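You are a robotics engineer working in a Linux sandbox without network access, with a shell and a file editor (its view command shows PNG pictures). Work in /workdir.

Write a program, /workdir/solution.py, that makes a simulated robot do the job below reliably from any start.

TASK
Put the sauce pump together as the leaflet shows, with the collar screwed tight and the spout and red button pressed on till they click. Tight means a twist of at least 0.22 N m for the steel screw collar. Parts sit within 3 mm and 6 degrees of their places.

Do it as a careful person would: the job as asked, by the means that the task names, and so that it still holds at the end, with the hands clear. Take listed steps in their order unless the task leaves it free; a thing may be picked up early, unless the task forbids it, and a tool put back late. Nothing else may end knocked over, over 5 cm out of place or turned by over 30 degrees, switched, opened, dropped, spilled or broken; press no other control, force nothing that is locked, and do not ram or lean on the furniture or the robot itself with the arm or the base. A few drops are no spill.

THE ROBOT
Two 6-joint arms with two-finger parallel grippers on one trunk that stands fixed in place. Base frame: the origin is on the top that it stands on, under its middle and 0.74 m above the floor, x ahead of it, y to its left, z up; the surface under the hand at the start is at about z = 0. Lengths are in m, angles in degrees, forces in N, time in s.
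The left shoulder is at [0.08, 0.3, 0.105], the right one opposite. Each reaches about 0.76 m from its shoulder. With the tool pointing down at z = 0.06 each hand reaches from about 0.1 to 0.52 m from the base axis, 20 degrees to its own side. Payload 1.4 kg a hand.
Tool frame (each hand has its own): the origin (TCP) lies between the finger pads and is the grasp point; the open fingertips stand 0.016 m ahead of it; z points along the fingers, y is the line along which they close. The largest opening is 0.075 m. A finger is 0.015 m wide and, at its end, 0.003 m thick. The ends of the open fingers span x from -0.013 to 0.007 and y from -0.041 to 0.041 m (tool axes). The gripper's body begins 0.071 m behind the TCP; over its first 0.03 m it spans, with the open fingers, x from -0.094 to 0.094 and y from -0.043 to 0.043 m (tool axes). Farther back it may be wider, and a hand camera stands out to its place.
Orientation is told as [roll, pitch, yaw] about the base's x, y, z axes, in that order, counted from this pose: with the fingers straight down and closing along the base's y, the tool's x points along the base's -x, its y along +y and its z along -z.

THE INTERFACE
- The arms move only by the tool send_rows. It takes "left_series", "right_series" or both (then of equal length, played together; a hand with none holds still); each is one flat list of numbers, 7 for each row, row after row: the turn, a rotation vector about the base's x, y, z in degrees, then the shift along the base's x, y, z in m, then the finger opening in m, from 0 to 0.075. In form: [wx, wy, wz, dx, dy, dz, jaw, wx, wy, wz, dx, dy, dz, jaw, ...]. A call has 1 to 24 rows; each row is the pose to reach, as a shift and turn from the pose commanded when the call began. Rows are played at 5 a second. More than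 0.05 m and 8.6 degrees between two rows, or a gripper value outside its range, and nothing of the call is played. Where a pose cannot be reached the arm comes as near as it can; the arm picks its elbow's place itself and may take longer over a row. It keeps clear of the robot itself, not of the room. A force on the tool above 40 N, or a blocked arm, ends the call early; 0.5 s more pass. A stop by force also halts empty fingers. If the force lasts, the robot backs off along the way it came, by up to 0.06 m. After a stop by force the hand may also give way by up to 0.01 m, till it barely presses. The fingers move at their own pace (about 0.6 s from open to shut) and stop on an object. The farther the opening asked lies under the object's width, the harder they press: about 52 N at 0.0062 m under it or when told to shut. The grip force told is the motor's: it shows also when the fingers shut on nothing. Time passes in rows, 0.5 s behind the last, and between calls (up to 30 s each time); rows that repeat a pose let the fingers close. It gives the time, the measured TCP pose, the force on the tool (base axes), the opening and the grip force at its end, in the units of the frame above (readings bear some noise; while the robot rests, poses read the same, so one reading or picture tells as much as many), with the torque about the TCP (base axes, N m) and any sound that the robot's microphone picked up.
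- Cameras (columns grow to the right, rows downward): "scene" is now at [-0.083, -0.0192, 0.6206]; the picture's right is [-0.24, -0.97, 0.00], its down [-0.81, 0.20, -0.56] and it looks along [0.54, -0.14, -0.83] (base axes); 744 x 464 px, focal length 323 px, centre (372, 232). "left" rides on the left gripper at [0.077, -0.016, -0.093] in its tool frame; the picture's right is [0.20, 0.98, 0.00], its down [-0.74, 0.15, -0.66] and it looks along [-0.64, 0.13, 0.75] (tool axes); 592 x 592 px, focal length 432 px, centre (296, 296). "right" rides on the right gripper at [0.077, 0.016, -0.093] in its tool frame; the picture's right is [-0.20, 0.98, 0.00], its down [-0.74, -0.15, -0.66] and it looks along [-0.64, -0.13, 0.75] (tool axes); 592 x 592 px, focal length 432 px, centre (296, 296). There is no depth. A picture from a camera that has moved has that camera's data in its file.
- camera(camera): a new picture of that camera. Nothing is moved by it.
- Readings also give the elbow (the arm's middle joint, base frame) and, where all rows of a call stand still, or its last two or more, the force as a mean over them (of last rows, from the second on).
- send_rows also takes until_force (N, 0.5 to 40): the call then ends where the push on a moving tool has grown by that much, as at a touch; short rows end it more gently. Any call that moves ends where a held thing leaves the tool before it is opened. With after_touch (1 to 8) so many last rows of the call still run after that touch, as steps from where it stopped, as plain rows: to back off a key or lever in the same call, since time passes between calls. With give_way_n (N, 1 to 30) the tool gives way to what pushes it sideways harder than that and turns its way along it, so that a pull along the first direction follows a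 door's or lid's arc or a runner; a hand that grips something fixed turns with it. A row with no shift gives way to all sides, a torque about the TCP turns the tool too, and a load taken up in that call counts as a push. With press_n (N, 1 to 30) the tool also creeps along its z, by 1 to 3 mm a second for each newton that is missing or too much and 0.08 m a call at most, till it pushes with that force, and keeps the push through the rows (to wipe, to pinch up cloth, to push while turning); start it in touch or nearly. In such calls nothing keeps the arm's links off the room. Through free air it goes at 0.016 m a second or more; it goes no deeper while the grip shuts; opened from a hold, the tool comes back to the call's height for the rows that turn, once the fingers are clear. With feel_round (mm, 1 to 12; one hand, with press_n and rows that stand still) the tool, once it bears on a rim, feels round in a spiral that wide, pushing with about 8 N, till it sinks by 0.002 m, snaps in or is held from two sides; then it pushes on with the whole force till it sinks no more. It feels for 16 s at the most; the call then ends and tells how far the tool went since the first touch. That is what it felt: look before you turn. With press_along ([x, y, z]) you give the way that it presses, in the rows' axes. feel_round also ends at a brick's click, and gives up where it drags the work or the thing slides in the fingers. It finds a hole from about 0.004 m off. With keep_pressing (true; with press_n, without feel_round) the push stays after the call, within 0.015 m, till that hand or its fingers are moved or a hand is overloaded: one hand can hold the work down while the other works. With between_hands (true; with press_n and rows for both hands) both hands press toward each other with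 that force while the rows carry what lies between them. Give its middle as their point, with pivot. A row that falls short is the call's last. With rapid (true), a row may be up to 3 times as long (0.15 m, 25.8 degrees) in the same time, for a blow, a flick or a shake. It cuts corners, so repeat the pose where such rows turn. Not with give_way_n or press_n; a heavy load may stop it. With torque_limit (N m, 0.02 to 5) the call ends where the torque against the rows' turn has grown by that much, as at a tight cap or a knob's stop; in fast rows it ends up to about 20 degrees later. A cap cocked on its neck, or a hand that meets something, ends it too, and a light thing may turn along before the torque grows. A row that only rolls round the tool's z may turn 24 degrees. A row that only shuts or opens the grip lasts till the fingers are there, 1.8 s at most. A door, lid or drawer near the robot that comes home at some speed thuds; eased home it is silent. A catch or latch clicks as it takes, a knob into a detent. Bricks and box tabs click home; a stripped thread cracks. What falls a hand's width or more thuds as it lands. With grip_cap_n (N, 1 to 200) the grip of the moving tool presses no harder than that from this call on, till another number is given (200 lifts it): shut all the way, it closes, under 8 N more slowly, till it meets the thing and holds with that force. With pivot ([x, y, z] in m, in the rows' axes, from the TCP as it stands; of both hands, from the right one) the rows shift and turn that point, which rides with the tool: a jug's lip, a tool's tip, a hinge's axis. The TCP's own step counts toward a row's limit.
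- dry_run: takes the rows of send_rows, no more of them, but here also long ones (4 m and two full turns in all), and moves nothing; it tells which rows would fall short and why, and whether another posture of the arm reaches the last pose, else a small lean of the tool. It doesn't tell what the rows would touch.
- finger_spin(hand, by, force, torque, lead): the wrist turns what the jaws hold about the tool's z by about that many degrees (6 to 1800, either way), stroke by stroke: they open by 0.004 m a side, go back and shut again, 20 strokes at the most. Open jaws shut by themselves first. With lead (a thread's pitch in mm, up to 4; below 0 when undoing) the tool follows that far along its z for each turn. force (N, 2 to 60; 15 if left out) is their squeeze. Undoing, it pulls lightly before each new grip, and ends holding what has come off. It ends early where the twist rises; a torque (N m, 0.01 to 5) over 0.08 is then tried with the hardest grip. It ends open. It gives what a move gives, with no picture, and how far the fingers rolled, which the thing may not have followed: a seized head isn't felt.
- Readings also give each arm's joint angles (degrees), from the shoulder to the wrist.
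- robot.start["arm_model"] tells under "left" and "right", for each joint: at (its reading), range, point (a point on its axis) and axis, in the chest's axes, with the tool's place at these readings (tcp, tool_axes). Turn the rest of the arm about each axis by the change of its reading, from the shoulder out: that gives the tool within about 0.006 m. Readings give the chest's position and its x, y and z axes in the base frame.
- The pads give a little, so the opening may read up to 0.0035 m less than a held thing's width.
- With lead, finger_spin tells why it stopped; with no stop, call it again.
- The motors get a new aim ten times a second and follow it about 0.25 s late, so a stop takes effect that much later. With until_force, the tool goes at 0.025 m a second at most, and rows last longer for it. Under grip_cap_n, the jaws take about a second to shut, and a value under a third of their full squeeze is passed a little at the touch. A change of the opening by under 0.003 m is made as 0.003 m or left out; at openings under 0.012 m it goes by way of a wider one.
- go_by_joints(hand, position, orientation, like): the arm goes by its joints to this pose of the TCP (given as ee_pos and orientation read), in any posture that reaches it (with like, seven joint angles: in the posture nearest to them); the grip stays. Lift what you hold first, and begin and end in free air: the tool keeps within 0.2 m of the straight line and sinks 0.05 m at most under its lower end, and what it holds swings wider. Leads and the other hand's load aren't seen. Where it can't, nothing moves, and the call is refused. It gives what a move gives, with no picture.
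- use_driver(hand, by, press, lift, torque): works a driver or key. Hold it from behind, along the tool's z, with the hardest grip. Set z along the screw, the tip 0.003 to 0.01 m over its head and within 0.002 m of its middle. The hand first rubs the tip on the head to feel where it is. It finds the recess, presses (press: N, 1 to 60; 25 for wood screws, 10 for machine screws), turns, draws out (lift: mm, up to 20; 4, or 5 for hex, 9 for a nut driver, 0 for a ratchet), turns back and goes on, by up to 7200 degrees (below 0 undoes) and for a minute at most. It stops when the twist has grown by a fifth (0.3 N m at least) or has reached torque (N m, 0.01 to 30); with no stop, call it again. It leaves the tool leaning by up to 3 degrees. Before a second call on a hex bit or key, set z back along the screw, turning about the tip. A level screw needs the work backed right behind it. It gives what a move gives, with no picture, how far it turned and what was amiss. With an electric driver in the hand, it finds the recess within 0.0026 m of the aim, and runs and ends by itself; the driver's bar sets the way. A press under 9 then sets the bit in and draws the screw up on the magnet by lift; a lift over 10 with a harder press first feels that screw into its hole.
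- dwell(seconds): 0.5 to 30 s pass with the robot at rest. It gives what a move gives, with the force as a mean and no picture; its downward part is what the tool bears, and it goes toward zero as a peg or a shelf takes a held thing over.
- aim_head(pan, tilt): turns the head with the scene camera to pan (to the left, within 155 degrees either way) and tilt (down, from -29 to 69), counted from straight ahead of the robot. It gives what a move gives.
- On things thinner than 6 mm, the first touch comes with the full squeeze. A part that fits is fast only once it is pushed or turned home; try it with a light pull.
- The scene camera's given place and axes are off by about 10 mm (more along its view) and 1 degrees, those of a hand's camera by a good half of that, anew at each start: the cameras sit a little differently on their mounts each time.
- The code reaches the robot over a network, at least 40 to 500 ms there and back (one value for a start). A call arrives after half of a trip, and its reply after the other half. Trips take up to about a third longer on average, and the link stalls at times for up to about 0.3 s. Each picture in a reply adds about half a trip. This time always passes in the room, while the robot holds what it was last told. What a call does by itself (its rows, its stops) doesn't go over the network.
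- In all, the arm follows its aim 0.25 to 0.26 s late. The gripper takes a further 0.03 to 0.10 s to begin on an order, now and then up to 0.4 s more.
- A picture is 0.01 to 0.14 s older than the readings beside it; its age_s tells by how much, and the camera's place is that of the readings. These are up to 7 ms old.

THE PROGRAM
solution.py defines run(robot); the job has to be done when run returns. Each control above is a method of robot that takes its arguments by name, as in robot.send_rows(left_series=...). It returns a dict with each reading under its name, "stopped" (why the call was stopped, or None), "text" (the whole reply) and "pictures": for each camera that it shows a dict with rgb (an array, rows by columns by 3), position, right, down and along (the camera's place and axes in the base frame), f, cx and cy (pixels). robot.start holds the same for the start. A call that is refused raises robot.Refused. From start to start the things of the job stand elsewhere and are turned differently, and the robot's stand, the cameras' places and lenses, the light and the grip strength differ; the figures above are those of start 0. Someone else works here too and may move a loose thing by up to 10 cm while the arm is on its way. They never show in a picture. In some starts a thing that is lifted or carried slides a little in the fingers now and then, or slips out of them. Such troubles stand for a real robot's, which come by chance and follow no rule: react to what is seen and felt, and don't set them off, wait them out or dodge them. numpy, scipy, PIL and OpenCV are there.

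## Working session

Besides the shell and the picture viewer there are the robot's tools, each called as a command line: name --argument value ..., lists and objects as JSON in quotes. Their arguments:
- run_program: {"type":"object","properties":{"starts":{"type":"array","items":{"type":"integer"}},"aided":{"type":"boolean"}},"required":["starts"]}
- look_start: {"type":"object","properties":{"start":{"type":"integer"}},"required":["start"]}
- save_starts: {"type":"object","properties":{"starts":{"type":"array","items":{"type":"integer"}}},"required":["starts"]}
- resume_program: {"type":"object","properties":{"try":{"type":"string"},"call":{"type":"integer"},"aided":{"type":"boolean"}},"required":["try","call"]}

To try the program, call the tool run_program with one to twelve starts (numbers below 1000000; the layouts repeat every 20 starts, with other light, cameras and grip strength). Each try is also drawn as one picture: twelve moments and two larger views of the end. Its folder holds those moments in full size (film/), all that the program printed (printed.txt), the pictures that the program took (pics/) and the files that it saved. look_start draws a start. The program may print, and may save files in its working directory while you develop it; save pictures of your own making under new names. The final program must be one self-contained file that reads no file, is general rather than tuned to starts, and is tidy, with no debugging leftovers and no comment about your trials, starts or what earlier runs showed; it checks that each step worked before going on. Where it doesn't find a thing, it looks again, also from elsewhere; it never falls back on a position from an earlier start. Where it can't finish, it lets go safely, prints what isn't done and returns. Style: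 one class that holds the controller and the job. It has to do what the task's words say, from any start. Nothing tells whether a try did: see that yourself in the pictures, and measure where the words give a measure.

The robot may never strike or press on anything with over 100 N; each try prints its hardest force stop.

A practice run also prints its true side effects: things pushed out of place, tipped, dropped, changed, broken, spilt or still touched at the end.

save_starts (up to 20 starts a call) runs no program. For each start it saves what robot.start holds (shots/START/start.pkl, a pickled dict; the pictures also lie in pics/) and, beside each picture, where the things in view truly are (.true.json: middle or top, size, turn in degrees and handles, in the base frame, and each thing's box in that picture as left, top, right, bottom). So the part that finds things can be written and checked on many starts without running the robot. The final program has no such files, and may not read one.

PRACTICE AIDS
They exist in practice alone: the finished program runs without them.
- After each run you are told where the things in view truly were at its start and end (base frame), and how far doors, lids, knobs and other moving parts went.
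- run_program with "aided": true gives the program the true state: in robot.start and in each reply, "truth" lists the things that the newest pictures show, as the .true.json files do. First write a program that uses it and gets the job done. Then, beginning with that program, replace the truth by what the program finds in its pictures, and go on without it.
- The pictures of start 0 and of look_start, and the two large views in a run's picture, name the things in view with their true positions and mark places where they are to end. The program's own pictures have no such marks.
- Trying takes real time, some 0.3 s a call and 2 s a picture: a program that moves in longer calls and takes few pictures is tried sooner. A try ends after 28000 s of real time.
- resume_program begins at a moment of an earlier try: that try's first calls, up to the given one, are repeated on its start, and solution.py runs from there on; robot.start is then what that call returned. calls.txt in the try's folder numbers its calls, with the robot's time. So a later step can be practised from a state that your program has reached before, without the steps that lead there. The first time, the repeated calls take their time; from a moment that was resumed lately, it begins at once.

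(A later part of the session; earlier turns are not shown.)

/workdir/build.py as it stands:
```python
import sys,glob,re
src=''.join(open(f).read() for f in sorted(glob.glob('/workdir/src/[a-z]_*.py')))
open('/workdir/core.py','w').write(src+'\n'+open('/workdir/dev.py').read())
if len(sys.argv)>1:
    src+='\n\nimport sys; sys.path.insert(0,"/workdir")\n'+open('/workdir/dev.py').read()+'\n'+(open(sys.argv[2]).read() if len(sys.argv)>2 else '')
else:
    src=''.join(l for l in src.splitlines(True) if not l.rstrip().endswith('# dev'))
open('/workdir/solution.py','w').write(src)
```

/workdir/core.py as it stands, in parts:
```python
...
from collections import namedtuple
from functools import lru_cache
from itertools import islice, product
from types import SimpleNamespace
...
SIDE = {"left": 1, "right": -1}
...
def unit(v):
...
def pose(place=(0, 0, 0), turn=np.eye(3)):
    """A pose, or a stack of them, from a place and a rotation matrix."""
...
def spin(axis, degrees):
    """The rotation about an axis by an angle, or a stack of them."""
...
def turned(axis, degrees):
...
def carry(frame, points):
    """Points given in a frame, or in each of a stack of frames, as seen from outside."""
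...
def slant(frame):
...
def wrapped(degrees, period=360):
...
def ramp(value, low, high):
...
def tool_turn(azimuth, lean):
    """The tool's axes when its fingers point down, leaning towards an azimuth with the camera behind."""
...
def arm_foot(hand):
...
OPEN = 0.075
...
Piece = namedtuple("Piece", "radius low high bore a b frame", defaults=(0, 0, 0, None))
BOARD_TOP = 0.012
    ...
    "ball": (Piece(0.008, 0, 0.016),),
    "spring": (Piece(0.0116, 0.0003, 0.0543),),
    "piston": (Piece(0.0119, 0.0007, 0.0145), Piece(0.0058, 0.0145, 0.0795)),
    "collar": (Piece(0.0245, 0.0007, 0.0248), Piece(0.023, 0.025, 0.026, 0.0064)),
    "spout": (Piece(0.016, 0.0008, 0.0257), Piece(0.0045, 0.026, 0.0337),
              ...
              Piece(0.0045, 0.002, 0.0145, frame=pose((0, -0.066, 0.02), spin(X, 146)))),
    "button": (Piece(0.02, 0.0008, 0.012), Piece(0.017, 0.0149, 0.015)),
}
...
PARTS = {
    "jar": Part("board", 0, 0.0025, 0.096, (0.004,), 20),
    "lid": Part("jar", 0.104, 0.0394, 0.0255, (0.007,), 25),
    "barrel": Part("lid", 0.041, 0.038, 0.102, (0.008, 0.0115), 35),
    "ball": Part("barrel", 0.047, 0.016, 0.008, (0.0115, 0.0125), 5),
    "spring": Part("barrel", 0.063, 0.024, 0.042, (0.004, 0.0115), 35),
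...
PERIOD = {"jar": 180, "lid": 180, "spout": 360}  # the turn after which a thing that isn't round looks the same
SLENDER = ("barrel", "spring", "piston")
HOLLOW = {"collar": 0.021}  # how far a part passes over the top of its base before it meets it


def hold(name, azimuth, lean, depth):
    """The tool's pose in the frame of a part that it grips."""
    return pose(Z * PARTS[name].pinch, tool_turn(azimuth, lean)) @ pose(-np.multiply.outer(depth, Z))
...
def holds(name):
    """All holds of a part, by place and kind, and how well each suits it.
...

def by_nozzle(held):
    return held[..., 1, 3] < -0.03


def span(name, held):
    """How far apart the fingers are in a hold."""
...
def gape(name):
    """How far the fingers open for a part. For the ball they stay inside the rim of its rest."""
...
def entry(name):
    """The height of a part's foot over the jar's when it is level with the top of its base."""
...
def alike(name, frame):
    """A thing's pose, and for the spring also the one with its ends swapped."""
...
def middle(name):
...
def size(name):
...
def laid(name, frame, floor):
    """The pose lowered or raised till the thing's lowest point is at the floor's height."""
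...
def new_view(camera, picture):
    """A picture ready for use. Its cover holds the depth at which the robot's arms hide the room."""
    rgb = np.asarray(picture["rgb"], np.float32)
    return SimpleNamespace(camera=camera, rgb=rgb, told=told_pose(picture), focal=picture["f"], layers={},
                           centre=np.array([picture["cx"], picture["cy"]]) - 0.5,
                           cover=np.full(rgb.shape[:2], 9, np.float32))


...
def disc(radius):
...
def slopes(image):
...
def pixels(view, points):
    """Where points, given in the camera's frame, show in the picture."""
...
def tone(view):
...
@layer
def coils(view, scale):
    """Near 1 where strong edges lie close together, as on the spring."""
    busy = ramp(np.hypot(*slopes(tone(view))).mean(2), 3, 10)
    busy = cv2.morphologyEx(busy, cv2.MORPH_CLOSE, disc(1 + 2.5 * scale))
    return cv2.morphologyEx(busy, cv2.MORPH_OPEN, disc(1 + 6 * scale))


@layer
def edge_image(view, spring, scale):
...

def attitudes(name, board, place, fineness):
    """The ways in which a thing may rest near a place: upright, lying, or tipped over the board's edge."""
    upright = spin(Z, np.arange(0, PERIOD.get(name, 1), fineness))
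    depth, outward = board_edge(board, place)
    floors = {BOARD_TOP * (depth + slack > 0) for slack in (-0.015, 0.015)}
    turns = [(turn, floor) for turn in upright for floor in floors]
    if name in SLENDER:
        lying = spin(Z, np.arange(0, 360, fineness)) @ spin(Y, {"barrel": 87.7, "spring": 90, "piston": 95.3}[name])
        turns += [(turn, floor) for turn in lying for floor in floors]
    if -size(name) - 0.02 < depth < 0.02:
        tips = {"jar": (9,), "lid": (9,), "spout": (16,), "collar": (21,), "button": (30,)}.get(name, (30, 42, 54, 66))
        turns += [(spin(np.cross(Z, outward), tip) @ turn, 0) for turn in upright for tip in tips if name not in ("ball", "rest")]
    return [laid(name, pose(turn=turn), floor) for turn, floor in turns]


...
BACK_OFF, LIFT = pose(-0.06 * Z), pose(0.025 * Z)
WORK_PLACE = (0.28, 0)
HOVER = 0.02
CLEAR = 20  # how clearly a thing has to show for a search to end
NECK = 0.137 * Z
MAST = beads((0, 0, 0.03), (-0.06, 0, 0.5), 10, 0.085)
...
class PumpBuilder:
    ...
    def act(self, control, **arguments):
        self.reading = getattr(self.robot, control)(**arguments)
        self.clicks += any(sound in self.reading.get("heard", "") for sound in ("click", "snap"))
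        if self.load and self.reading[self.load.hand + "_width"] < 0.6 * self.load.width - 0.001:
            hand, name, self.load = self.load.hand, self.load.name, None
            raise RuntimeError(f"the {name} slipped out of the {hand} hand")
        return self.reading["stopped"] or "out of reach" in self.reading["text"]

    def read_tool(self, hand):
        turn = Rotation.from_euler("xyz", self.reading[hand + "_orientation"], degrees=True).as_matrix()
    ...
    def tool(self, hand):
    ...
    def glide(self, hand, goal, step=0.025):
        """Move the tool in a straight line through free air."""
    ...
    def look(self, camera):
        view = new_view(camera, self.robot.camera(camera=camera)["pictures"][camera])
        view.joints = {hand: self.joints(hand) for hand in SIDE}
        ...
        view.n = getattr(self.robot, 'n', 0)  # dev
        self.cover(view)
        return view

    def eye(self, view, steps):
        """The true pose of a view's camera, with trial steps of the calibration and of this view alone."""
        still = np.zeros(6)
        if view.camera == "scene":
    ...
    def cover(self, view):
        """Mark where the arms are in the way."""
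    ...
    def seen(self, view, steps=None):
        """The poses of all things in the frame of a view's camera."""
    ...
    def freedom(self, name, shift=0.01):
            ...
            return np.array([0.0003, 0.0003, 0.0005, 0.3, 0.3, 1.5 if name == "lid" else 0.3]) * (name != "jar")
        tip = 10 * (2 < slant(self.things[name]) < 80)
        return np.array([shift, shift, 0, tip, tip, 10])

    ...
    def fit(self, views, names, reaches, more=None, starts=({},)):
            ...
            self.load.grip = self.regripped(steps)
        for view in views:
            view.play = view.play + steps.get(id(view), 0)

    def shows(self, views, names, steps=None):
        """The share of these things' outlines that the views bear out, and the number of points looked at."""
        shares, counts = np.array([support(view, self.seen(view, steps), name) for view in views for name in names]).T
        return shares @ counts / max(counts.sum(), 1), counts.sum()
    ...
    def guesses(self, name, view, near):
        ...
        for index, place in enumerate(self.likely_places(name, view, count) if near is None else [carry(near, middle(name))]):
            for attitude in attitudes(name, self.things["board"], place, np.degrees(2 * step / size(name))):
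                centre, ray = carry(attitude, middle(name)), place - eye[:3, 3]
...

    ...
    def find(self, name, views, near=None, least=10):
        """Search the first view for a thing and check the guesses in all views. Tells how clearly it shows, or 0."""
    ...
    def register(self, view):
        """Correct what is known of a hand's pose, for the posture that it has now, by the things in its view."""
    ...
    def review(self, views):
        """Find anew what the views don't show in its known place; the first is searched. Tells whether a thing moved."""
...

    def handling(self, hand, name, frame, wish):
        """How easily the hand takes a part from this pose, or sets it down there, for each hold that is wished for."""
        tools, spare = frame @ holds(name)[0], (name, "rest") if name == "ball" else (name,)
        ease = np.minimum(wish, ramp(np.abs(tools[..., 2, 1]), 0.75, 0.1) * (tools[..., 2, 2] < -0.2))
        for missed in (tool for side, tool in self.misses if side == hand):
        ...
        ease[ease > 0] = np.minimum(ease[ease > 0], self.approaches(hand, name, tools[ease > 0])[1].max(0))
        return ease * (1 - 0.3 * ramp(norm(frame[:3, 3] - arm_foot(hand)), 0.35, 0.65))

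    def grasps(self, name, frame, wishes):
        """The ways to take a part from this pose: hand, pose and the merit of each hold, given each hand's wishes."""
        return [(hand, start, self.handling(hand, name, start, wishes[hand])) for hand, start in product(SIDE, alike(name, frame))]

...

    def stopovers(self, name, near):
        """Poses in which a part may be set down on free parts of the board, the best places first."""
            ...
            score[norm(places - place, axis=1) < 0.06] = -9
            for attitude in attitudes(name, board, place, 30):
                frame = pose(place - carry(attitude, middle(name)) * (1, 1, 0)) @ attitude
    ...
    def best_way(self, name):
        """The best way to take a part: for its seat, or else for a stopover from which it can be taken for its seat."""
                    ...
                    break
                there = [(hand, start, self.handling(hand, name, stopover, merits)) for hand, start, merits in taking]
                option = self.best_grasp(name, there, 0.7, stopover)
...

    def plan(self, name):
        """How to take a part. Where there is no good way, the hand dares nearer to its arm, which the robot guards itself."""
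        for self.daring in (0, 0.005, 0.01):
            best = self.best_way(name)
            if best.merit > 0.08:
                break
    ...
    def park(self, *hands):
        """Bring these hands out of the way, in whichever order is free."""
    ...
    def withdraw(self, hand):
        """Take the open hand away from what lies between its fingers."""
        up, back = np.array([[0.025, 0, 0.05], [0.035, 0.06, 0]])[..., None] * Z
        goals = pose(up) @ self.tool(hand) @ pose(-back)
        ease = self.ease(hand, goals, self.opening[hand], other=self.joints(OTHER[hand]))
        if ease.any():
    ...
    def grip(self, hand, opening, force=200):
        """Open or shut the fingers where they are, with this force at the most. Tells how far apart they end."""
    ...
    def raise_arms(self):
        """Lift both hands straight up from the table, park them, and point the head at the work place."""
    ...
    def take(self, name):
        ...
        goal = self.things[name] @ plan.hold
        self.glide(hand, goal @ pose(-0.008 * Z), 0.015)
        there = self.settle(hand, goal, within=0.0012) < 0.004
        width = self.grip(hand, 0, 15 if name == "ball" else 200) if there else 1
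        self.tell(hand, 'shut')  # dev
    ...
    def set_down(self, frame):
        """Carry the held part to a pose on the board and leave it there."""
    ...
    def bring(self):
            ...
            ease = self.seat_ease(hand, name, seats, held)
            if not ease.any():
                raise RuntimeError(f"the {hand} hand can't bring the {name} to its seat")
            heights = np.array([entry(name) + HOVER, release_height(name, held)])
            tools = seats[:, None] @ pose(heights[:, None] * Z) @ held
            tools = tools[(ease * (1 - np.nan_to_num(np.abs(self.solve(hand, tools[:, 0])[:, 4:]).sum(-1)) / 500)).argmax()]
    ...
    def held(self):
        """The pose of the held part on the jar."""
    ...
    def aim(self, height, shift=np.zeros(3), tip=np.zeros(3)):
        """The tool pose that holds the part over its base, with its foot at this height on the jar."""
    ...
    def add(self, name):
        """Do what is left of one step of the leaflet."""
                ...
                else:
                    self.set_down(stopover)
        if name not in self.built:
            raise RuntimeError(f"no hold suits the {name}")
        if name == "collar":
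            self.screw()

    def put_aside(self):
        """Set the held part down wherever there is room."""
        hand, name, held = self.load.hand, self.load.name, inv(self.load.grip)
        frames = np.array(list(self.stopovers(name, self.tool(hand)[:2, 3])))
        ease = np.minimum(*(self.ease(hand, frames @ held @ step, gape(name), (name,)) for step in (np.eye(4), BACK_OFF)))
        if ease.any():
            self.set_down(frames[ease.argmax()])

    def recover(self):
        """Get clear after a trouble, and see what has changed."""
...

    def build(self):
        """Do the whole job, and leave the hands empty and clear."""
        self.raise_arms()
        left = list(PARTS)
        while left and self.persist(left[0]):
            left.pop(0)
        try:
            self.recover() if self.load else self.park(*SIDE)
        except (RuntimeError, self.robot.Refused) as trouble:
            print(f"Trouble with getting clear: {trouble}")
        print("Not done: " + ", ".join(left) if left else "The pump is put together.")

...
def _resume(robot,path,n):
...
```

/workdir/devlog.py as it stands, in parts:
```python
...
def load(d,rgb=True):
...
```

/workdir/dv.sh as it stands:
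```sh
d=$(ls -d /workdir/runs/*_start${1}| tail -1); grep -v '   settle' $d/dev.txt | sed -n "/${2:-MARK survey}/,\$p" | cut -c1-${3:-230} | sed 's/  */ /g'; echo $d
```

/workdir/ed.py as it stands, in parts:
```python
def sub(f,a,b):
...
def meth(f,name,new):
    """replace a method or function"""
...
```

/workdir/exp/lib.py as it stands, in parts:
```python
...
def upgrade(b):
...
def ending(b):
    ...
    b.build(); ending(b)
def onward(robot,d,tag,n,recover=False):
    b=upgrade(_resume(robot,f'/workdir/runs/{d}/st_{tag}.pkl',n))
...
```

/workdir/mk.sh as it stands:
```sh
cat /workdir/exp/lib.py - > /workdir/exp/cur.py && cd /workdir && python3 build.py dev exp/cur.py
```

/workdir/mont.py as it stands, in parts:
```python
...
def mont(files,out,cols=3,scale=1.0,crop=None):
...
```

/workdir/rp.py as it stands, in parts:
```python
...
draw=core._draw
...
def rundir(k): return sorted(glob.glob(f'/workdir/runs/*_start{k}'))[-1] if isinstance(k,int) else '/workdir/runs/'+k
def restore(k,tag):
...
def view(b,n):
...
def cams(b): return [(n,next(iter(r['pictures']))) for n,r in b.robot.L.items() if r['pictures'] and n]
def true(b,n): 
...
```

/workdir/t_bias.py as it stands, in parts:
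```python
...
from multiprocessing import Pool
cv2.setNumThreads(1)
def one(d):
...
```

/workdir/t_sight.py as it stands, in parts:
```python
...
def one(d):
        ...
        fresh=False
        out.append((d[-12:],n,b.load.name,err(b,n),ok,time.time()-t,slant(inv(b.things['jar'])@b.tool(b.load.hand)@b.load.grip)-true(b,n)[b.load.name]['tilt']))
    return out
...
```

```bash
cd /workdir && export OMP_NUM_THREADS=1 OPENBLAS_NUM_THREADS=1 && sed -i 's/^cv2.setNumThreads(1)$/cv2.setNumThreads(1); exec(os.environ.get("X",""))/' t_bias.py t_sight.py && for x in 'Piece(0.0245,0.0002,0.0248),Piece(0.023,0.025,0.026,0.0064)' 'Piece(0.0245,0.0002,0.0251),Piece(0.0235,0.025,0.026,0.0064)' 'Piece(0.0247,0.0007,0.0248),Piece(0.023,0.025,0.026,0.0064)' 'Piece(0.0246,0.0003,0.0245),Piece(0.023,0.025,0.0262,0.0064)' 'Piece(0.0245,0.0002,0.0258,0.0064),'; do echo $x; N=collar X="SHAPES['collar']=($x)" python3 t_bias.py; done; for x in 'Piece(0.012,0.0007,0.0145),Piece(0.0059,0.0145,0.0795)' 'Piece(0.012,0.0003,0.0147),Piece(0.006,0.0145,0.0798)'; do N=piston X="SHAPES['piston']=($x)" python3 t_bias.py; done;  for x in 'Piece(0.0202,0.0008,0.012),Piece(0.017,0.0149,0.015)' 'Piece(0.02,0.0003,0.012),Piece(0.017,0.0149,0.015)'; do N=button X="SHAPES['button']=($x)" python3 t_bias.py; done
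```

```text
Piece(0.0245,0.0002,0.0248),Piece(0.023,0.025,0.026,0.0064)
collar 40 both [-2.7 -0.8  0.2] part shift [-0.4  0.4  1.7] hand shift [-0.3 -0.1  0. ] alone [-1.6 -0.8  0.5]
Piece(0.0245,0.0002,0.0251),Piece(0.0235,0.025,0.026,0.0064)
collar 40 both [-2.7 -0.8  0.2] part shift [-0.4  0.2  1.5] hand shift [-0.3 -0.1  0. ] alone [-1.6 -0.9  0.5]
Piece(0.0247,0.0007,0.0248),Piece(0.023,0.025,0.026,0.0064)
collar 40 both [-2.7 -0.8  0.2] part shift [-1.4 -0.3  0.5] hand shift [-0.3 -0.1  0. ] alone [-2.5 -1.6 -0.3]
Piece(0.0246,0.0003,0.0245),Piece(0.023,0.025,0.0262,0.0064)
collar 40 both [-2.7 -0.8  0.2] part shift [-0.   0.8  2.1] hand shift [-0.3 -0.1  0. ] alone [-1.2 -0.4  0.9]
Piece(0.0245,0.0002,0.0258,0.0064),
collar 40 both [-2.7 -0.8  0.2] part shift [-1.5 -0.3  0.3] hand shift [-0.3 -0.1  0. ] alone [-2.8 -1.6 -0.3]
piston 24 both [-1.5 -0.5  0.3] part shift [-0.3  0.1  0.5] hand shift [-0.2  0.   1.3] alone [-1.8 -0.6  1.7]
piston 24 both [-1.5 -0.5  0.2] part shift [0.1 1.1 2.2] hand shift [-0.3  0.   1.3] alone [-1.1  1.   2.2]
button 20 both [-1.5 -0.9  1. ] part shift [0.1 0.6 1.2] hand shift [-0.2 -0.   0.1] alone [-0.8 -0.5  1.5]
button 20 both [-1.5 -0.9  1. ] part shift [0.9 1.4 1.6] hand shift [-0.1 -0.   0.1] alone [-0.2  0.3  2.2]
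```

```bash
cd /workdir && export OMP_NUM_THREADS=1 OPENBLAS_NUM_THREADS=1 && python3 - <<'E'
from ed import *
sub('a','(Piece(0.0245, 0.0007, 0.0248), Piece(0.023, 0.025, 0.026, 0.0064))','(Piece(0.0246, 0.0002, 0.0245), Piece(0.023, 0.025, 0.0262, 0.0064))')
sub('a','(Piece(0.0119, 0.0007, 0.0145), Piece(0.0058, 0.0145, 0.0795))','(Piece(0.012, 0.0007, 0.0145), Piece(0.0059, 0.0145, 0.0795))')
sub('a','Piece(0.02, 0.0008, 0.012)','Piece(0.02, 0.0005, 0.012)')
meth('b','coils','''
def coils(view, scale):
    """Near 1 where strong edges lie close together, as on the spring; where its direction is known, only those across it."""
    across, down = slopes(tone(view))
    strength = np.hypot(across, down) if view.coiling is None else np.abs(across * view.coiling[0] + down * view.coiling[1])
    busy = cv2.morphologyEx(ramp(strength.mean(2), 3, 10), cv2.MORPH_CLOSE, disc(1 + 2.5 * scale))
    return cv2.morphologyEx(busy, cv2.MORPH_OPEN, disc(1 + 6 * scale))
''')
sub('b','layers={},\n','layers={}, coiling=None,\n')
sub('d','''        self.cover(view)
        return view
''','''        self.cover(view)
        if self.load and self.load.name == "spring":
            ends = pixels(view, carry(self.seen(view)["spring"], [0 * Z, 0.05 * Z]))
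            view.coiling = np.float32(unit(ends[1] - ends[0]))
        return view
''')
E
python3 build.py; N="spring collar" python3 t_sight.py c;  N=spring python3 t_bias.py
```

```text
spring 44 xy [1.6 2.1 2.3 2.6 3.3] tilt [ 1.8  8.1 18.7] fail 0 t1.6 105/142
collar 106 xy [0.9 1.6 2.  2.9 3.2] tilt [0.3 0.6 0.9] fail 0 t1.1 
spring 32 both [-2.  -0.7  0.3] part shift [-0.2  2.3  7.4] hand shift [-0.2 -0.   0.2] alone [-2.2  1.   7.3]
```

```bash
cd /workdir && export OMP_NUM_THREADS=1 OPENBLAS_NUM_THREADS=1 && python3 - <<'E'
import pickle,numpy as np
from rp import *
R={k:[x for x in pickle.load(open(f'v/sight_{k}.pkl','rb')) if x[2]=='spring'] for k in ('base','c')}
print(' '.join('%s/%d:%.0f,%.0f'%(x[0][-3:],x[1],wrapped(x[6],180),wrapped(y[6],180)) for x,y in zip(R['base'],R['c'])))
E
python3 t_crop.py 109/187 105/142 100/184 127/211 2>&1 | tail -3; ls runs/038_start109/d_*sight_spring.jpg | xargs -n1 basename | tr '\n' ' '
```

```text
100/205:4,4 100/208:9,9 101/148:2,1 101/157:2,-1 103/132:2,2 103/137:-0,-3 104/184:1,-1 104/193:-0,-2 106/122:1,3 106/126:1,-2 108/166:1,1 108/170:1,-4 116/124:1,2 116/128:2,-0 117/159:-0,0 117/163:1,1 119/201:1,2 119/204:3,-2 102/137:4,2 102/141:0,-2 105/139:2,0 105/142:-1,3 109/170:5,3 109/174:13,19 109/187:11,15 109/284:3,0 109/287:7,3 110/126:2,1 110/131:-3,1 111/161:-0,0 111/166:0,-1 112/147:1,2 112/155:-1,-1 113/140:3,1 113/143:-6,-1 113/157:-5,2 114/160:1,3 114/166:1,-3 115/136:0,1 115/139:1,-2 118/111:5,6 118/117:15,14 127/262:5,5 127/266:12,12
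    d=rundir(k); st,vs=pickle.load(open(glob.glob(f'{d}/d_{n:03d}_*.pkl')[0],'rb')); b=restore(k,n); out=[]
                                        ~~~~~~~~~~~~~~~~~~~~~~~~~~~~~~~~~^^^
IndexError: list index out of range
d_170_sight_spring.jpg d_174_sight_spring.jpg d_178_sight_spring.jpg d_182_sight_spring.jpg d_187_sight_spring.jpg d_192_sight_spring.jpg d_197_sight_spring.jpg d_206_sight_spring.jpg d_214_sight_spring.jpg d_218_sight_spring.jpg d_225_sight_spring.jpg d_228_sight_spring.jpg d_234_sight_spring.jpg d_243_sight_spring.jpg d_247_sight_spring.jpg d_256_sight_spring.jpg d_284_sight_spring.jpg d_287_sight_spring.jpg d_290_sight_spring.jpg 
```

```bash
cd /workdir && export OMP_NUM_THREADS=1 OPENBLAS_NUM_THREADS=1 && cat > t1.py <<'E'
from rp import *
for k,ns in ((100,(205,208)),(109,(170,174,178,182,187)),(118,(111,117)),(127,(262,266))):
    for n in ns:
        b=restore(k,n); view(b,n); print(k,n,'true',true(b,n)['spring']['tilt'],'est',slant(b.held()).round(),'lean',round(180-slant(inv(b.load.grip))),b.reading[b.load.hand+'_width'])
mont([glob.glob(rundir(k)+f'/d_{n}_*.jpg')[0] for k,n in ((118,117),(127,266))],'v/m.png',1)
E
python3 t1.py
```

```text
100 205 true 179 est 3.0 lean 81 0.0224
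100 208 true 177 est 6.0 lean 82 0.0224
109 170 true 178 est 4.0 lean 77 0.0226
109 174 true 171 est 4.0 lean 81 0.0226
109 178 true 168 est 5.0 lean 83 0.0226
109 182 true 166 est 5.0 lean 85 0.0226
109 187 true 172 est 4.0 lean 87 0.0226
118 111 true 178 est 3.0 lean 56 0.0218
118 117 true 172 est 7.0 lean 56 0.0218
127 262 true 178 est 2.0 lean 55 0.022
127 266 true 174 est 6.0 lean 56 0.022
```

View /workdir/v/m.png

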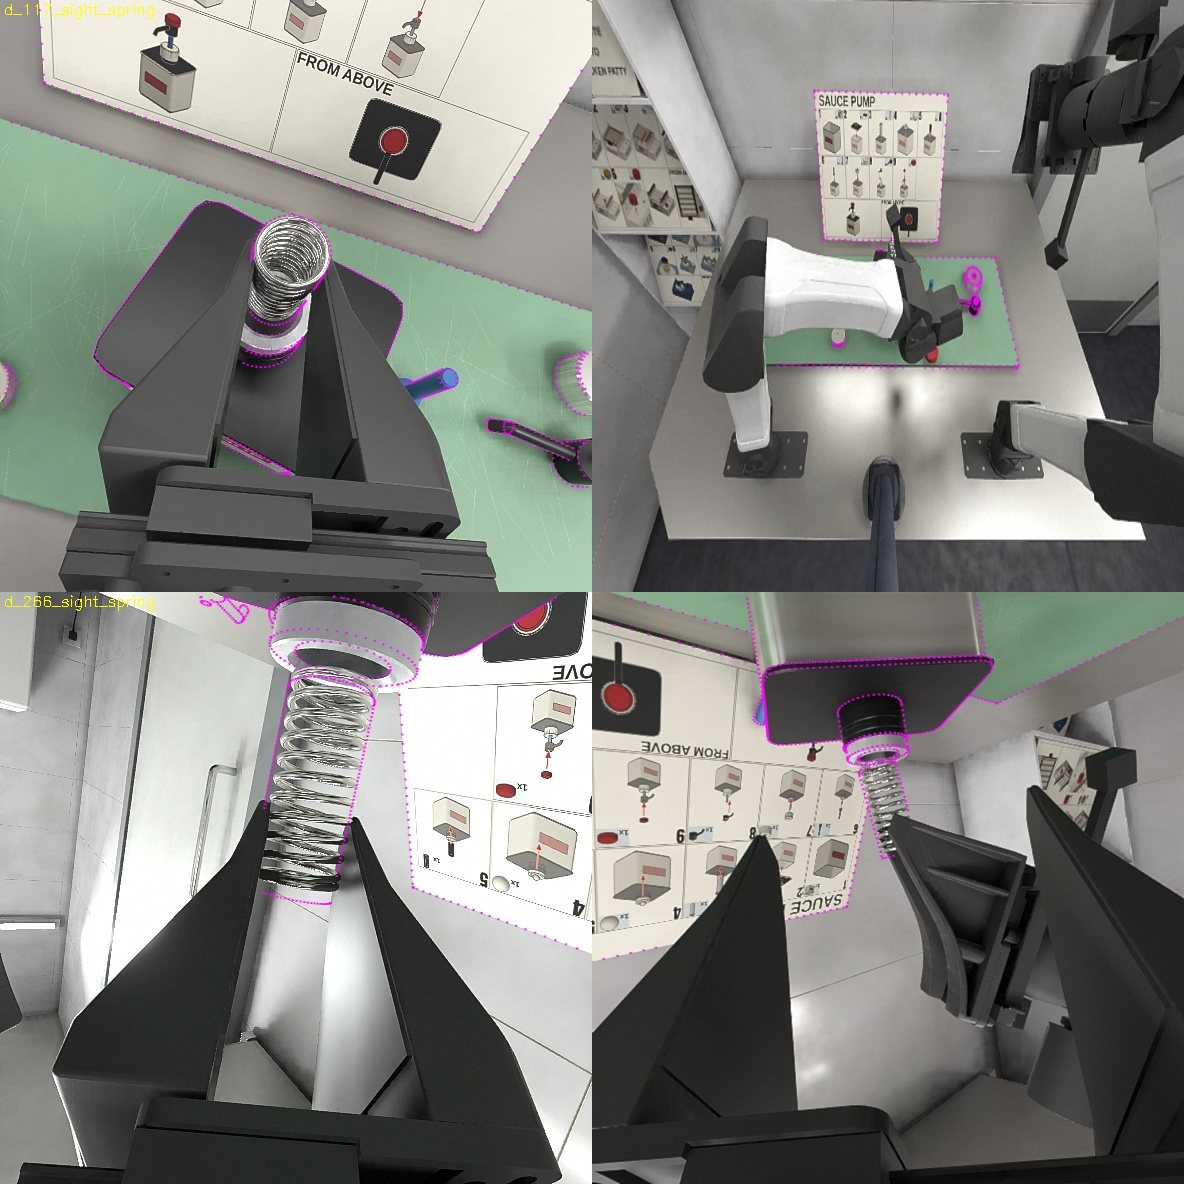

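```bash
cd /workdir && export OMP_NUM_THREADS=1 OPENBLAS_NUM_THREADS=1 && python3 - <<'E'
from ed import *
sub('d','''            ends = pixels(view, carry(self.seen(view)["spring"], [0 * Z, 0.05 * Z]))
            view.coiling = np.float32(unit(ends[1] - ends[0]))
''','''            ends = carry(self.seen(view)["spring"], [0 * Z, 0.05 * Z])
            if abs(unit(ends[1] - ends[0]) @ unit(ends[0])) < 0.7:
                view.coiling = np.float32(unit(np.diff(pixels(view, ends), axis=0)[0]))
''')
E
python3 build.py; sed -i "s/slant(inv(b.things\['jar'\])@b.tool(b.load.hand)@b.load.grip)-true(b,n)\[b.load.name\]\['tilt'\]/slant(b.held())-abs(wrapped(true(b,n)[b.load.name]['tilt'],180))/" t_sight.py;  N=spring python3 t_sight.py c;  N=spring python3 t_bias.py; N=spring X="SHAPES['spring']=(Piece(0.0113,0.0003,0.0543),)" python3 t_sight.py d;
```

```text
spring 44 xy [1.7 2.1 2.3 2.6 3.3] tilt [1.3 3.1 3.6] fail 0 t1.6 105/142
spring 32 both [-2.  -0.7  0.3] part shift [0.1 2.3 7.4] hand shift [-0.2 -0.   0.2] alone [-1.9  1.   7.3]
spring 44 xy [1.4 2.  2.2 2.5 2.8] tilt [0.7 2.2 3.5] fail 0 t1.6 
```

```bash
cd /workdir && export OMP_NUM_THREADS=1 OPENBLAS_NUM_THREADS=1 && python3 - <<'E'
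from ed import *
sub('a','Piece(0.0116, 0.0003, 0.0543)','Piece(0.0113, 0.0003, 0.0543)')
sub('g','''            for view in views:
                if view.camera in SIDE and self.trim[view.camera] is self.calibrated[view.camera]:
                    pass
            for view in [view for view in views if view.camera in SIDE and np.array_equal(self.trim[view.camera], self.calibrated[view.camera])]:
                self.register(view)
''','''            for view in views:
                if view.camera in SIDE and np.array_equal(self.trim[view.camera], self.calibrated[view.camera]):
                    self.register(view)
''')
E
python3 build.py; cat > t1.py <<'E'
from rp import *
b=restore(102,29); L=b.robot.L
for n in range(26,42):
    r=L[n]; t=true(b,n)['lid']
    print(n,list(r['pictures']) or (r['t'],np.array(r['left_ee_pos'])*1000,np.array(r['left_contact_force'])),t['centre'],t['tilt'])
# how far off does the tool end after the first glide of a take?
out=[]
for d in sorted(glob.glob('runs/03[78]_*')):
    L=load(d,False); takes=[int(f.split('/')[-1][2:5]) for f in glob.glob(d+'/d_*_take_*.pkl')]
    for k in takes:
        for n in range(k+1,min(k+9,len(L))):
            _,nm,kw,r=L[n]
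            if nm!='send_rows' or 'grip_cap_n' in kw: break
            h='left' if 'left_series' in kw else 'right'; prev=next(L[j][3] for j in range(n-1,0,-1) if 'left_ee_pos' in L[j][3])
            if np.abs(kw[h+'_series'][-4:-1]).max()<0.1: out.append((n-k,norm(np.array(r[h+'_ee_pos'])-prev[h+'_ee_pos']-kw[h+'_series'][-4:-1])*1000,norm(r[h+'_contact_force']),d[-3:],n))
for j in (1,2,3,4): 
    o=[x for x in out if x[0]==j]; print(j,len(o),np.percentile([x[1] for x in o],[50,90,99]),np.percentile([x[2] for x in o],[50,90,99]),[(x[3],x[4],round(x[1]),round(x[2])) for x in o if x[2]>4])
E
python3 t1.py
```

```text
26 ['scene'] [0.415, 0.298, 0.029] 0
27 (50.9, array([388.8, 300.6, 101.3]), array([0.4, 0.1, 0.8])) [0.415, 0.298, 0.029] 0
28 ['left'] [0.415, 0.298, 0.029] 0
29 ['scene'] [0.415, 0.298, 0.029] 0
30 (53.9, array([418.4, 302.9,  63.4]), array([-1.9,  1. ,  4.5])) [0.421, 0.357, 0.029] 0
31 (55.5, array([430.1, 302.3,  61.9]), array([-5.8,  0.2, 11.4])) [0.434, 0.357, 0.029] 0
32 (57.1, array([429.6, 303.1,  60.8]), array([-4.1,  0.1, 19.1])) [0.434, 0.357, 0.029] 0
33 (58.8, array([428.6, 302. ,  56.1]), array([-6.5,  0.1, 24.3])) [0.434, 0.357, 0.029] 0
34 (60.2, array([426.4, 302. ,  53.4]), array([-9.4, -0.3, 29.5])) [0.434, 0.357, 0.029] 0
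35 (61.6, array([426. , 302.5,  52.9]), array([-8.1, -0.7, 33.2])) [0.434, 0.357, 0.029] 0
36 (62.9, array([436.4, 307.9,  65.3]), array([ 0.1, -0.7,  0. ])) [0.436, 0.359, 0.029] 0
37 (64.9, array([433.7, 303. ,  61.7]), array([-0.7, -0.1, 12.2])) [0.436, 0.359, 0.029] 0
38 (65.9, array([433.7, 303. ,  61.7]), array([-1.3,  0.6, 11.1])) [0.436, 0.359, 0.029] 0
39 (67.7, array([386.2, 297.9,  86.6]), array([-0.1, -0.5, -1.3])) [0.408, 0.352, 0.029] 0
40 (70.8, array([318.1, 295.4, 354.2]), array([ 0.6, -0.2,  0.2])) [0.408, 0.352, 0.029] 0
41 ['scene'] [0.408, 0.352, 0.029] 0
1 217 [2.2 3.8 6.8] [1.1 2.2 4.3] [('100', 144, 2, 4), ('102', 30, 14, 5), ('111', 224, 1, 4), ('111', 283, 6, 4)]
2 215 [1.3 2.9 5.1] [1.1 2.4 5.7] [('100', 159, 2, 4), ('106', 373, 1, 6), ('116', 414, 3, 6), ('119', 103, 1, 4), ('102', 31, 23, 13), ('109', 274, 2, 4)]
3 80 [2.5 3.6 9. ] [1.1 2.4 8.6] [('116', 415, 3, 6), ('102', 32, 23, 20), ('109', 161, 4, 5), ('109', 275, 3, 5)]
4 25 [ 2.4  3.7 15. ] [ 1.1  6.  20.9] [('102', 33, 18, 25), ('109', 162, 2, 7), ('109', 276, 3, 6), ('127', 600, 3, 6)]
```

```bash
cd /workdir && export OMP_NUM_THREADS=1 OPENBLAS_NUM_THREADS=1 && python3 - <<'E'
from ed import *
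sub('a','''HOLLOW = {"collar": 0.021}  # how far a part passes over the top of its base before it meets it
''','''HOLLOW = {"collar": 0.021}  # how far a part passes over the top of its base before it meets it
# How the squat parts lie when they have fallen over.
TOPPLED = {"collar": spin(Y, [90, 180]), "button": spin(Y, [90, 180]),
           "spout": [spin(X, dip) @ spin(Y, side * roll) for dip, roll in ((8.9, 90), (8, 146)) for side in (1, -1)]}
''')
sub('a','''def by_nozzle(held):''','''def righting_holds(name):
    """The holds of a part that has fallen over, from all round the axis about which it is turned back."""
    angles = np.arange(-180, 180, 5)
    if name == "spout":
        grid = pose((0, -0.048, 0.02), spin(Y, angles[:, None, None]) @ tool_turn([[90], [270]], [0, 15, 30]))
    else:
        grid = pose(middle(name) * 0.8, tool_turn([[0], [180]], angles))
    return grid.reshape(-1, 4, 4) @ pose(-0.012 * Z)


def by_nozzle(held):''')
sub('b','''def attitudes(name, board, place, fineness):
    """The ways in which a thing may rest near a place: upright, lying, or tipped over the board's edge."""''','''def attitudes(name, board, place, fineness, toppled=False):
    """The ways in which a thing may rest near a place: upright, lying, tipped over the board's edge, or even toppled."""''')
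sub('b','''    if name in SLENDER:
        lying = spin(Z, np.arange(0, 360, fineness)) @ spin(Y, {"barrel": 87.7, "spring": 90, "piston": 95.3}[name])
        turns += [(turn, floor) for turn in lying for floor in floors]
''','''    for fall in [spin(Y, SLENDER[name])] if name in SLENDER else TOPPLED.get(name, ()) if toppled else ():
        turns += [(turn, floor) for turn in spin(Z, np.arange(0, 360, fineness)) @ fall for floor in floors]
''')
sub('a','''SLENDER = ("barrel", "spring", "piston")''','''SLENDER = {"barrel": 87.7, "spring": 90, "piston": 95.3}  # the slant at which they lie''')
sub('d','''np.degrees(2 * step / size(name))):''','''np.degrees(2 * step / size(name)), self.failures > 0):''')
sub('d','''tip = 10 * (2 < slant(self.things[name]) < 80)''','''tip = 10 * (10 < abs(slant(self.things[name]) - 90) < 88)''')
sub('e','''    def handling(self, hand, name, frame, wish):
        """How easily the hand takes a part from this pose, or sets it down there, for each hold that is wished for."""
        tools, spare = frame @ holds(name)[0], (name, "rest") if name == "ball" else (name,)
''','''    def handling(self, hand, name, tools, wish):
        """How easily the hand takes a part, or sets it down, at each of these tool poses that is wished for."""
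        spare = (name, "rest") if name == "ball" else (name,)
''')
sub('e','''        return ease * (1 - 0.3 * ramp(norm(frame[:3, 3] - arm_foot(hand)), 0.35, 0.65))''','''        return ease * (1 - 0.3 * ramp(norm(tools[..., :3, 3].mean(axis=(0, 1)) - arm_foot(hand)), 0.35, 0.65))''')
sub('e','''        return [(hand, start, self.handling(hand, name, start, wishes[hand])) for hand, start in product(SIDE, alike(name, frame))]''','''        return [(hand, start, self.handling(hand, name, start @ holds(name)[0], wishes[hand]))
                for hand, start in product(SIDE, alike(name, frame))]''')
sub('e','''self.handling(hand, name, stopover, merits)) for''','''self.handling(hand, name, stopover @ holds(name)[0], merits)) for''')
sub('e','''    def stopovers(self, name, near):''','''    def stopovers(self, name, near, toppled=False):''')
sub('e','''attitudes(name, board, place, 30):''','''attitudes(name, board, place, 30, toppled):''')
sub('e','''    def plan(self, name):''','''    def righting(self, name):
        """The best way to take a toppled part and set it down so far turned that it drops onto its foot, or else its side."""
        frame, grid, best = self.things[name], righting_holds(name), SimpleNamespace(merit=0)
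        starts = frame @ turned(Z, [0] if name == "spout" else np.arange(0, 360, 15))
        tilts = np.outer([90] if slant(frame) > 120 else [5, 15, 25, 35], (1, -1)).ravel()
        ends = np.array(list(self.stopovers(name, (0.32, np.clip(frame[1, 3], -0.2, 0.2)))))
        ends = ends if name == "spout" else ends[:, None] @ turned(Z, np.arange(0, 360, 30))
        ends = laid(name, (ends[..., None, :, :] @ turned(Y, tilts)).reshape(-1, 4, 4), BOARD_TOP)
        for hand in SIDE:
            tools = starts[:, None] @ grid
            taking = self.handling(hand, name, tools, np.abs(tools[..., 2, 1]) < 0.15)
            for index in np.flatnonzero(taking.max(0) > best.merit):
                steps = [ends @ grid[index] @ step for step in (np.eye(4), BACK_OFF)]
                ease = self.ease(hand, np.array(steps), min(span(name, grid[index]) + 0.03, OPEN), (name,)).min(0)
                merits = np.minimum(ease, taking[:, index].max()) * (1 - slant(ends) / 200)
                if merits.max() > best.merit:
                    best = SimpleNamespace(merit=merits.max(), hand=hand, start=starts[taking[:, index].argmax()],
                                           hold=grid[index], stopover=ends[merits.argmax()])
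        return best

    def plan(self, name):''')
sub('e','''            best = self.best_way(name)
''','''            best = self.righting(name) if name in TOPPLED and slant(self.things[name]) > 60 else self.best_way(name)
''')
sub('f','''        up, back = np.array([[0.025, 0, 0.05], [0.035, 0.06, 0]])[..., None] * Z
        goals = pose(up) @ self.tool(hand) @ pose(-back)
''','''        tool = self.tool(hand)
        up = tool[2, :3] * (1, 0, 1)  # in the plane of the fingers
        goals = tool @ pose([0.025 * up - 0.035 * Z, -0.06 * Z, 0.05 * up])
''')
sub('g','''        hand, name, self.load = self.load.hand, self.load.name, None
        self.things[name] = frame
        self.grip(hand, gape(name))
        self.withdraw(hand)
''','''        load, self.load = self.load, None
        self.things[load.name] = frame
        self.grip(load.hand, min(gape(load.name), load.width + 0.032))
        self.withdraw(load.hand)
''')
sub('g','''        self.glide(hand, goal @ pose(-0.008 * Z), 0.015)
        there = self.settle(hand, goal, within=0.0012) < 0.004
''','''        there = self.settle(hand, goal @ pose(-0.008 * Z), within=BLOCKED, step=0.015) < BLOCKED \\
            and self.settle(hand, goal, within=0.0012) < 0.004
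''')
meth('c','settle','''
    def settle(self, hand, goal, point=(0, 0, 0), within=0.0009, step=0.006):
        """Bring the tool to a pose, and go on correcting till one of its points is near enough. Tells how far off it ends."""
        for _ in range(7):
            self.glide(hand, goal, step)
            miss = norm(carry(goal - self.tool(hand), point) * (1, 1, 0.6))
            if not within < miss < BLOCKED:
                break
        return miss
''')
sub('c','''HOVER = 0.02
''','''HOVER = 0.02
BLOCKED = 0.008  # a hand that stays so far from its goal has met something
''')
sub('h','''                else:
                    self.set_down(stopover)
''','''                else:
                    self.set_down(stopover)
                    if name in TOPPLED and slant(stopover) > 1:
                        del self.things[name]
''')
meth('h','put_aside','''
    def put_aside(self):
        """Set the held part down wherever there is room, upright if that can be."""
        hand, name, held = self.load.hand, self.load.name, inv(self.load.grip)
        frames = np.array(list(self.stopovers(name, self.tool(hand)[:2, 3], True))).reshape(-1, 4, 4)
        ease = np.minimum(*(self.ease(hand, frames @ held @ step, gape(name), (name,)) for step in (np.eye(4), BACK_OFF)))
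        if ease.any():
            self.set_down(frames[(ease * np.where(slant(frames) < 1, 1, 0.5 if name in SLENDER else 0.01)).argmax()])
''')
E
python3 build.py; cat > t1.py <<'E'
from rp import *
import time
b=restore('038_start115',443); view(b,443); b.failures=1; b.refuted={}
vs=[view(b,n) for n,c in cams(b) if n in (442,443)]
print([v.camera for v in vs],true(b,443)['spout'])
b.things.pop('spout')
for V in (vs[::-1][:1],vs):
    t=time.time(); w=b.find('spout',V); F=b.things.get('spout'); print(w,F is not None and (carry(F,(0,-0.031,0.017))*1000,slant(F),b.shows(V,['spout'])),time.time()-t)
t=time.time(); p=b.plan('spout'); print(p.merit,p.hand,slant(p.start@p.hold),slant(p.stopover),p.stopover[:3,3]*1000,slant(p.stopover@p.hold),time.time()-t)
mont([draw(b,vs[0],sc=1)],'v/m.png',1)
E
python3 t1.py
```

```text
['right', 'scene'] {'name': 'black pump spout', 'centre': [0.358, -0.278, 0.023], 'size': [0.032, 0.094, 0.034], 'yaw': 17.0, 'tilt': 90, 'foot_top_z': [0.0, 0.046]}
0 False 5.5645225048065186
103.48537862477829 (array([ 358.1, -278.1,   24. ]), 89.99999999988677, (0.7249470240028199, 276.0)) 8.465790271759033
0.8187490823498303 right 155.59152849616018 24.999999999974598 [ 384.9 -200.9   18.7] 118.87909401745289 0.3935739994049072
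```

```bash
cd /workdir && export OMP_NUM_THREADS=1 OPENBLAS_NUM_THREADS=1 && python3 - <<'E'
from ed import *
meth('h','persist','''
    def leave(self):
        """Put down what is still held, and take the hands out of the way."""
        if self.load:
            self.lift_off()
            self.put_aside()
        self.park(*SIDE)

    def persist(self, name, step):
        """Try one step of the job till it is done. Tells whether it is."""
        for self.failures in range(8):
            try:
                if self.failures:
                    self.recover()
                step()
                self.mark(name)  # dev
                return True
            except (RuntimeError, ValueError, LookupError, self.robot.Refused) as trouble:
                print(f"Trouble with the {name}: {trouble}")
                self.say('TROUBLE', name, trouble, '' if isinstance(trouble, RuntimeError) else __import__('traceback').format_exc())  # dev
                self.mark(f'trouble_{self.robot.n}')  # dev
        return False
''')
meth('h','build','''
    def build(self):
        """Do the whole job, and leave the hands empty and clear."""
        self.raise_arms()
        left = list(PARTS)
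        while left and self.persist(left[0], partial(self.add, left[0])):
            left.pop(0)
        if not self.persist("hands", self.leave):
            left.append("getting the hands clear")
        print("Not done: " + ", ".join(left) if left else "The pump is put together.")
''')
meth('h','recover','''
    def lift_off(self):
        """Lift the held part off the pump, if it is over it."""
        if self.built and norm(self.held()[:2, 3]) < 0.02:
            self.glide(self.load.hand, self.aim(entry(self.load.name) + HOVER), 0.01)

    def recover(self):
        """Get clear after a trouble, and see what has changed."""
        if self.load:
            self.lift_off()
        self.park(*SIDE)
        self.review([self.look("scene")])
        if self.load and (self.failures > 1 or self.load.name == "jar"):
            self.put_aside()
''')
sub('h','''        if ease.any():
            self.set_down(frames[(ease * np.where(slant(frames) < 1, 1, 0.5 if name in SLENDER else 0.01)).argmax()])
''','''        if not ease.any():
            raise RuntimeError(f"there is no place for the {name}")
        self.set_down(frames[(ease * np.where(slant(frames) < 1, 1, 0.5 if name in SLENDER else 0.01)).argmax()])
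''')
sub('a','from functools import lru_cache\n','from functools import lru_cache, partial\n')
s=open('exp/lib.py').read()
s=s[:s.index('def onward')]+'''def onward(robot,d,tag,n,recover=False,first=None):
    b=upgrade(_resume(robot,f'/workdir/runs/{d}/st_{tag}.pkl',n))
    if first: first(b)
    todo=[recover]
    def step(name):
        if todo.pop() if todo else False: raise RuntimeError('resumed')
        b.add(name)
    for name in list(PARTS)[len(b.built):]:
        if not b.persist(name,partial(step,name)): break
    b.persist('hands',b.leave); ending(b)
'''
open('exp/lib.py','w').write(s)
E
sh mk.sh <<'E'
def run(robot): onward(robot,'038_start115','trouble_393',393,True)
E
```

```text
(no output)
```

resume_program --try "038_start115" --call 393 --aided true

```text
start 115: the program ran to its end; ended at 985 s after 87 calls; force stops 0; side effects: none; picture: runs/039_start115/film.png
truly, at the start (base frame, m): steel pump jar middle [0.249, -0.023, 0.068], turned -16.0 degrees; black pump lid middle [0.358, 0.223, 0.029], turned 179.0 degrees; white pump barrel middle [0.347, 0.392, 0.065], turned -145.0 degrees; steel valve ball middle [0.255, 0.194, 0.03], turned -87.0 degrees; steel spring middle [0.444, 0.396, 0.04], turned 49.0 degrees; blue piston middle [0.404, 0.1, 0.052], turned -31.0 degrees; steel screw collar middle [0.286, -0.149, 0.025], turned -40.0 degrees; black pump spout middle [0.31, -0.241, 0.029], turned -62.0 degrees; red push button middle [0.206, -0.132, 0.016], turned 88.0 degrees; ball rest middle [0.255, 0.194, 0.018], turned -87.0 degrees; green prep board middle [0.336, 0.047, 0.006], turned -87.0 degrees; sauce pump leaflet middle [0.6, 0.036, 0.133], turned -90.0 degrees
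truly, at the end (base frame, m): steel pump jar middle [0.241, -0.029, 0.068], turned -32.0 degrees; black pump lid middle [0.241, -0.029, 0.133], turned 146.0 degrees; blue piston middle [0.241, -0.03, 0.17], turned -77.0 degrees; steel screw collar middle [0.241, -0.029, 0.15], turned -80.0 degrees; black pump spout middle [0.224, -0.056, 0.213], turned -33.0 degrees; red push button middle [0.241, -0.03, 0.23], turned 141.0 degrees; ball rest middle [0.255, 0.194, 0.017], turned -87.0 degrees; green prep board middle [0.336, 0.047, 0.006], turned -87.0 degrees
Trouble with the spout: resumed
```

```bash
cd /workdir; sh dv.sh 115 "TROUBLE" 170 | grep -v "sight\|push\|lower" | head -40; python3 -c "
from mont import mont; import glob
mont(sorted(glob.glob('runs/039_start115/d_*_take_spout.jpg')),'v/m.png',3,0.7)"
```

```text
[393 794s] TROUBLE spout resumed 
[393 794s] MARK trouble_393 wall 1467 cpu 1 mem 91
[396 798s] find spout scene 27 [ 384.2 -253.7 28.8]
[396 798s] take spout right 0.82 lean 85 [ 38.5 -20.1]
[399 807s] seen 0.73 [-0.8 1. 0. ] [ 0. -0.1 -0.1 -0.1 0.8 0.2 0.8 1.6 0.3]
[402 813s] shut tcp [ 340.6 -290.2 32.9] F [-0.4 0.2 1. ] T [3. 3. 1.] w 8.1 g 50 | 
[406 823s] down tcp [ 358.9 -243.6 42.1] F [0.3 1. 0.7] T [1. 1. 0.] w 8.1 g 50 | 
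[407 824s] relaxed tcp [ 359. -242.9 42.1] F [-1. -1. -0.2] T [-2. -3. -4.] w 8.1 g 50 | 
[411 833s] find spout scene 29 [ 390.7 -200.5 12. ]
[411 833s] take spout right 0.94 lean 35 False
[414 842s] find spout scene 27 [ 428.6 -126.2 12. ]
[414 842s] take spout right 0.9 lean 35 False
[417 851s] seen 0.88 [0.3 2. 0. ] [-0.4 -0.1 -0.1 -0.1 0.4 0.2 1.1 0.3 0.8]
[421 859s] shut tcp [ 427.3 -127.8 30.9] F [-0.3 0.1 0.3] T [-2. -2. 2.] w 31.0 g 50 | 
[423 865s] watch left 0.97 -50.0 50.0 0.3 0.96
[439 890s] align 1.2 0.83 [ 1. -2.5 185.9]
[439 890s] MARK spout wall 1649 cpu 28 mem 229
[439 890s] take button right 0.4 lean 10 [ 28.7 -19.3]
[444 911s] seen 0.97 [-0. -0.4 0.5] [ 0. -0.3 -0.1 -0.1 0.2 0.3 1.6 -1.8 -0.8]
[447 918s] shut tcp [ 201.6 -134.5 29.3] F [-0.4 -0.2 0.5] T [-1. -3. 0.] w 38.9 g 50 | 
[451 927s] down tcp [ 288. -193.7 33.8] F [-0.1 -0.4 1.1] T [-5. 0. 0.] w 38.9 g 50 | 
[452 928s] relaxed tcp [ 288.3 -192.6 34.9] F [-1. -0.5 -0.4] T [ 2. -1. -2.] w 38.9 g 50 | 
[454 932s] take button right 0.96 lean 40 False
[457 938s] seen 0.95 [2. 0.3 0. ] [ 0.4 -0.2 -0.1 -0.1 0.5 0.4 1.1 -2.3 0.4]
[461 946s] shut tcp [ 281.5 -192.2 30.8] F [0.9 0.3 0.4] T [5. 1. 3.] w 38.7 g 50 | 
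[463 951s] watch left 0.97 -50.0 50.0 0.3 0.96
[477 977s] MARK button wall 1801 cpu 43 mem 229
[479 984s] MARK hands wall 1809 cpu 44 mem 229
[480 984s] TRUE jar [0.241, -0.029, 0.068] yaw -32.0 tilt 0 [0.012, 0.124]
[480 984s] TRUE lid [0.241, -0.029, 0.133] yaw 146.0 tilt 0 [0.116, 0.15]
[480 984s] TRUE piston [0.241, -0.03, 0.17] yaw -77.0 tilt 0 [0.13, 0.21]
[480 984s] TRUE collar [0.241, -0.029, 0.15] yaw -80.0 tilt 0 [0.137, 0.163]
[480 984s] TRUE spout [0.224, -0.056, 0.213] yaw -33.0 tilt 0 [0.196, 0.23]
[480 984s] TRUE button [0.241, -0.03, 0.23] yaw 141.0 tilt 0 [0.222, 0.237]
[480 984s] END wall 1811 cpu 44 mem 229
/workdir/runs/039_start115
```

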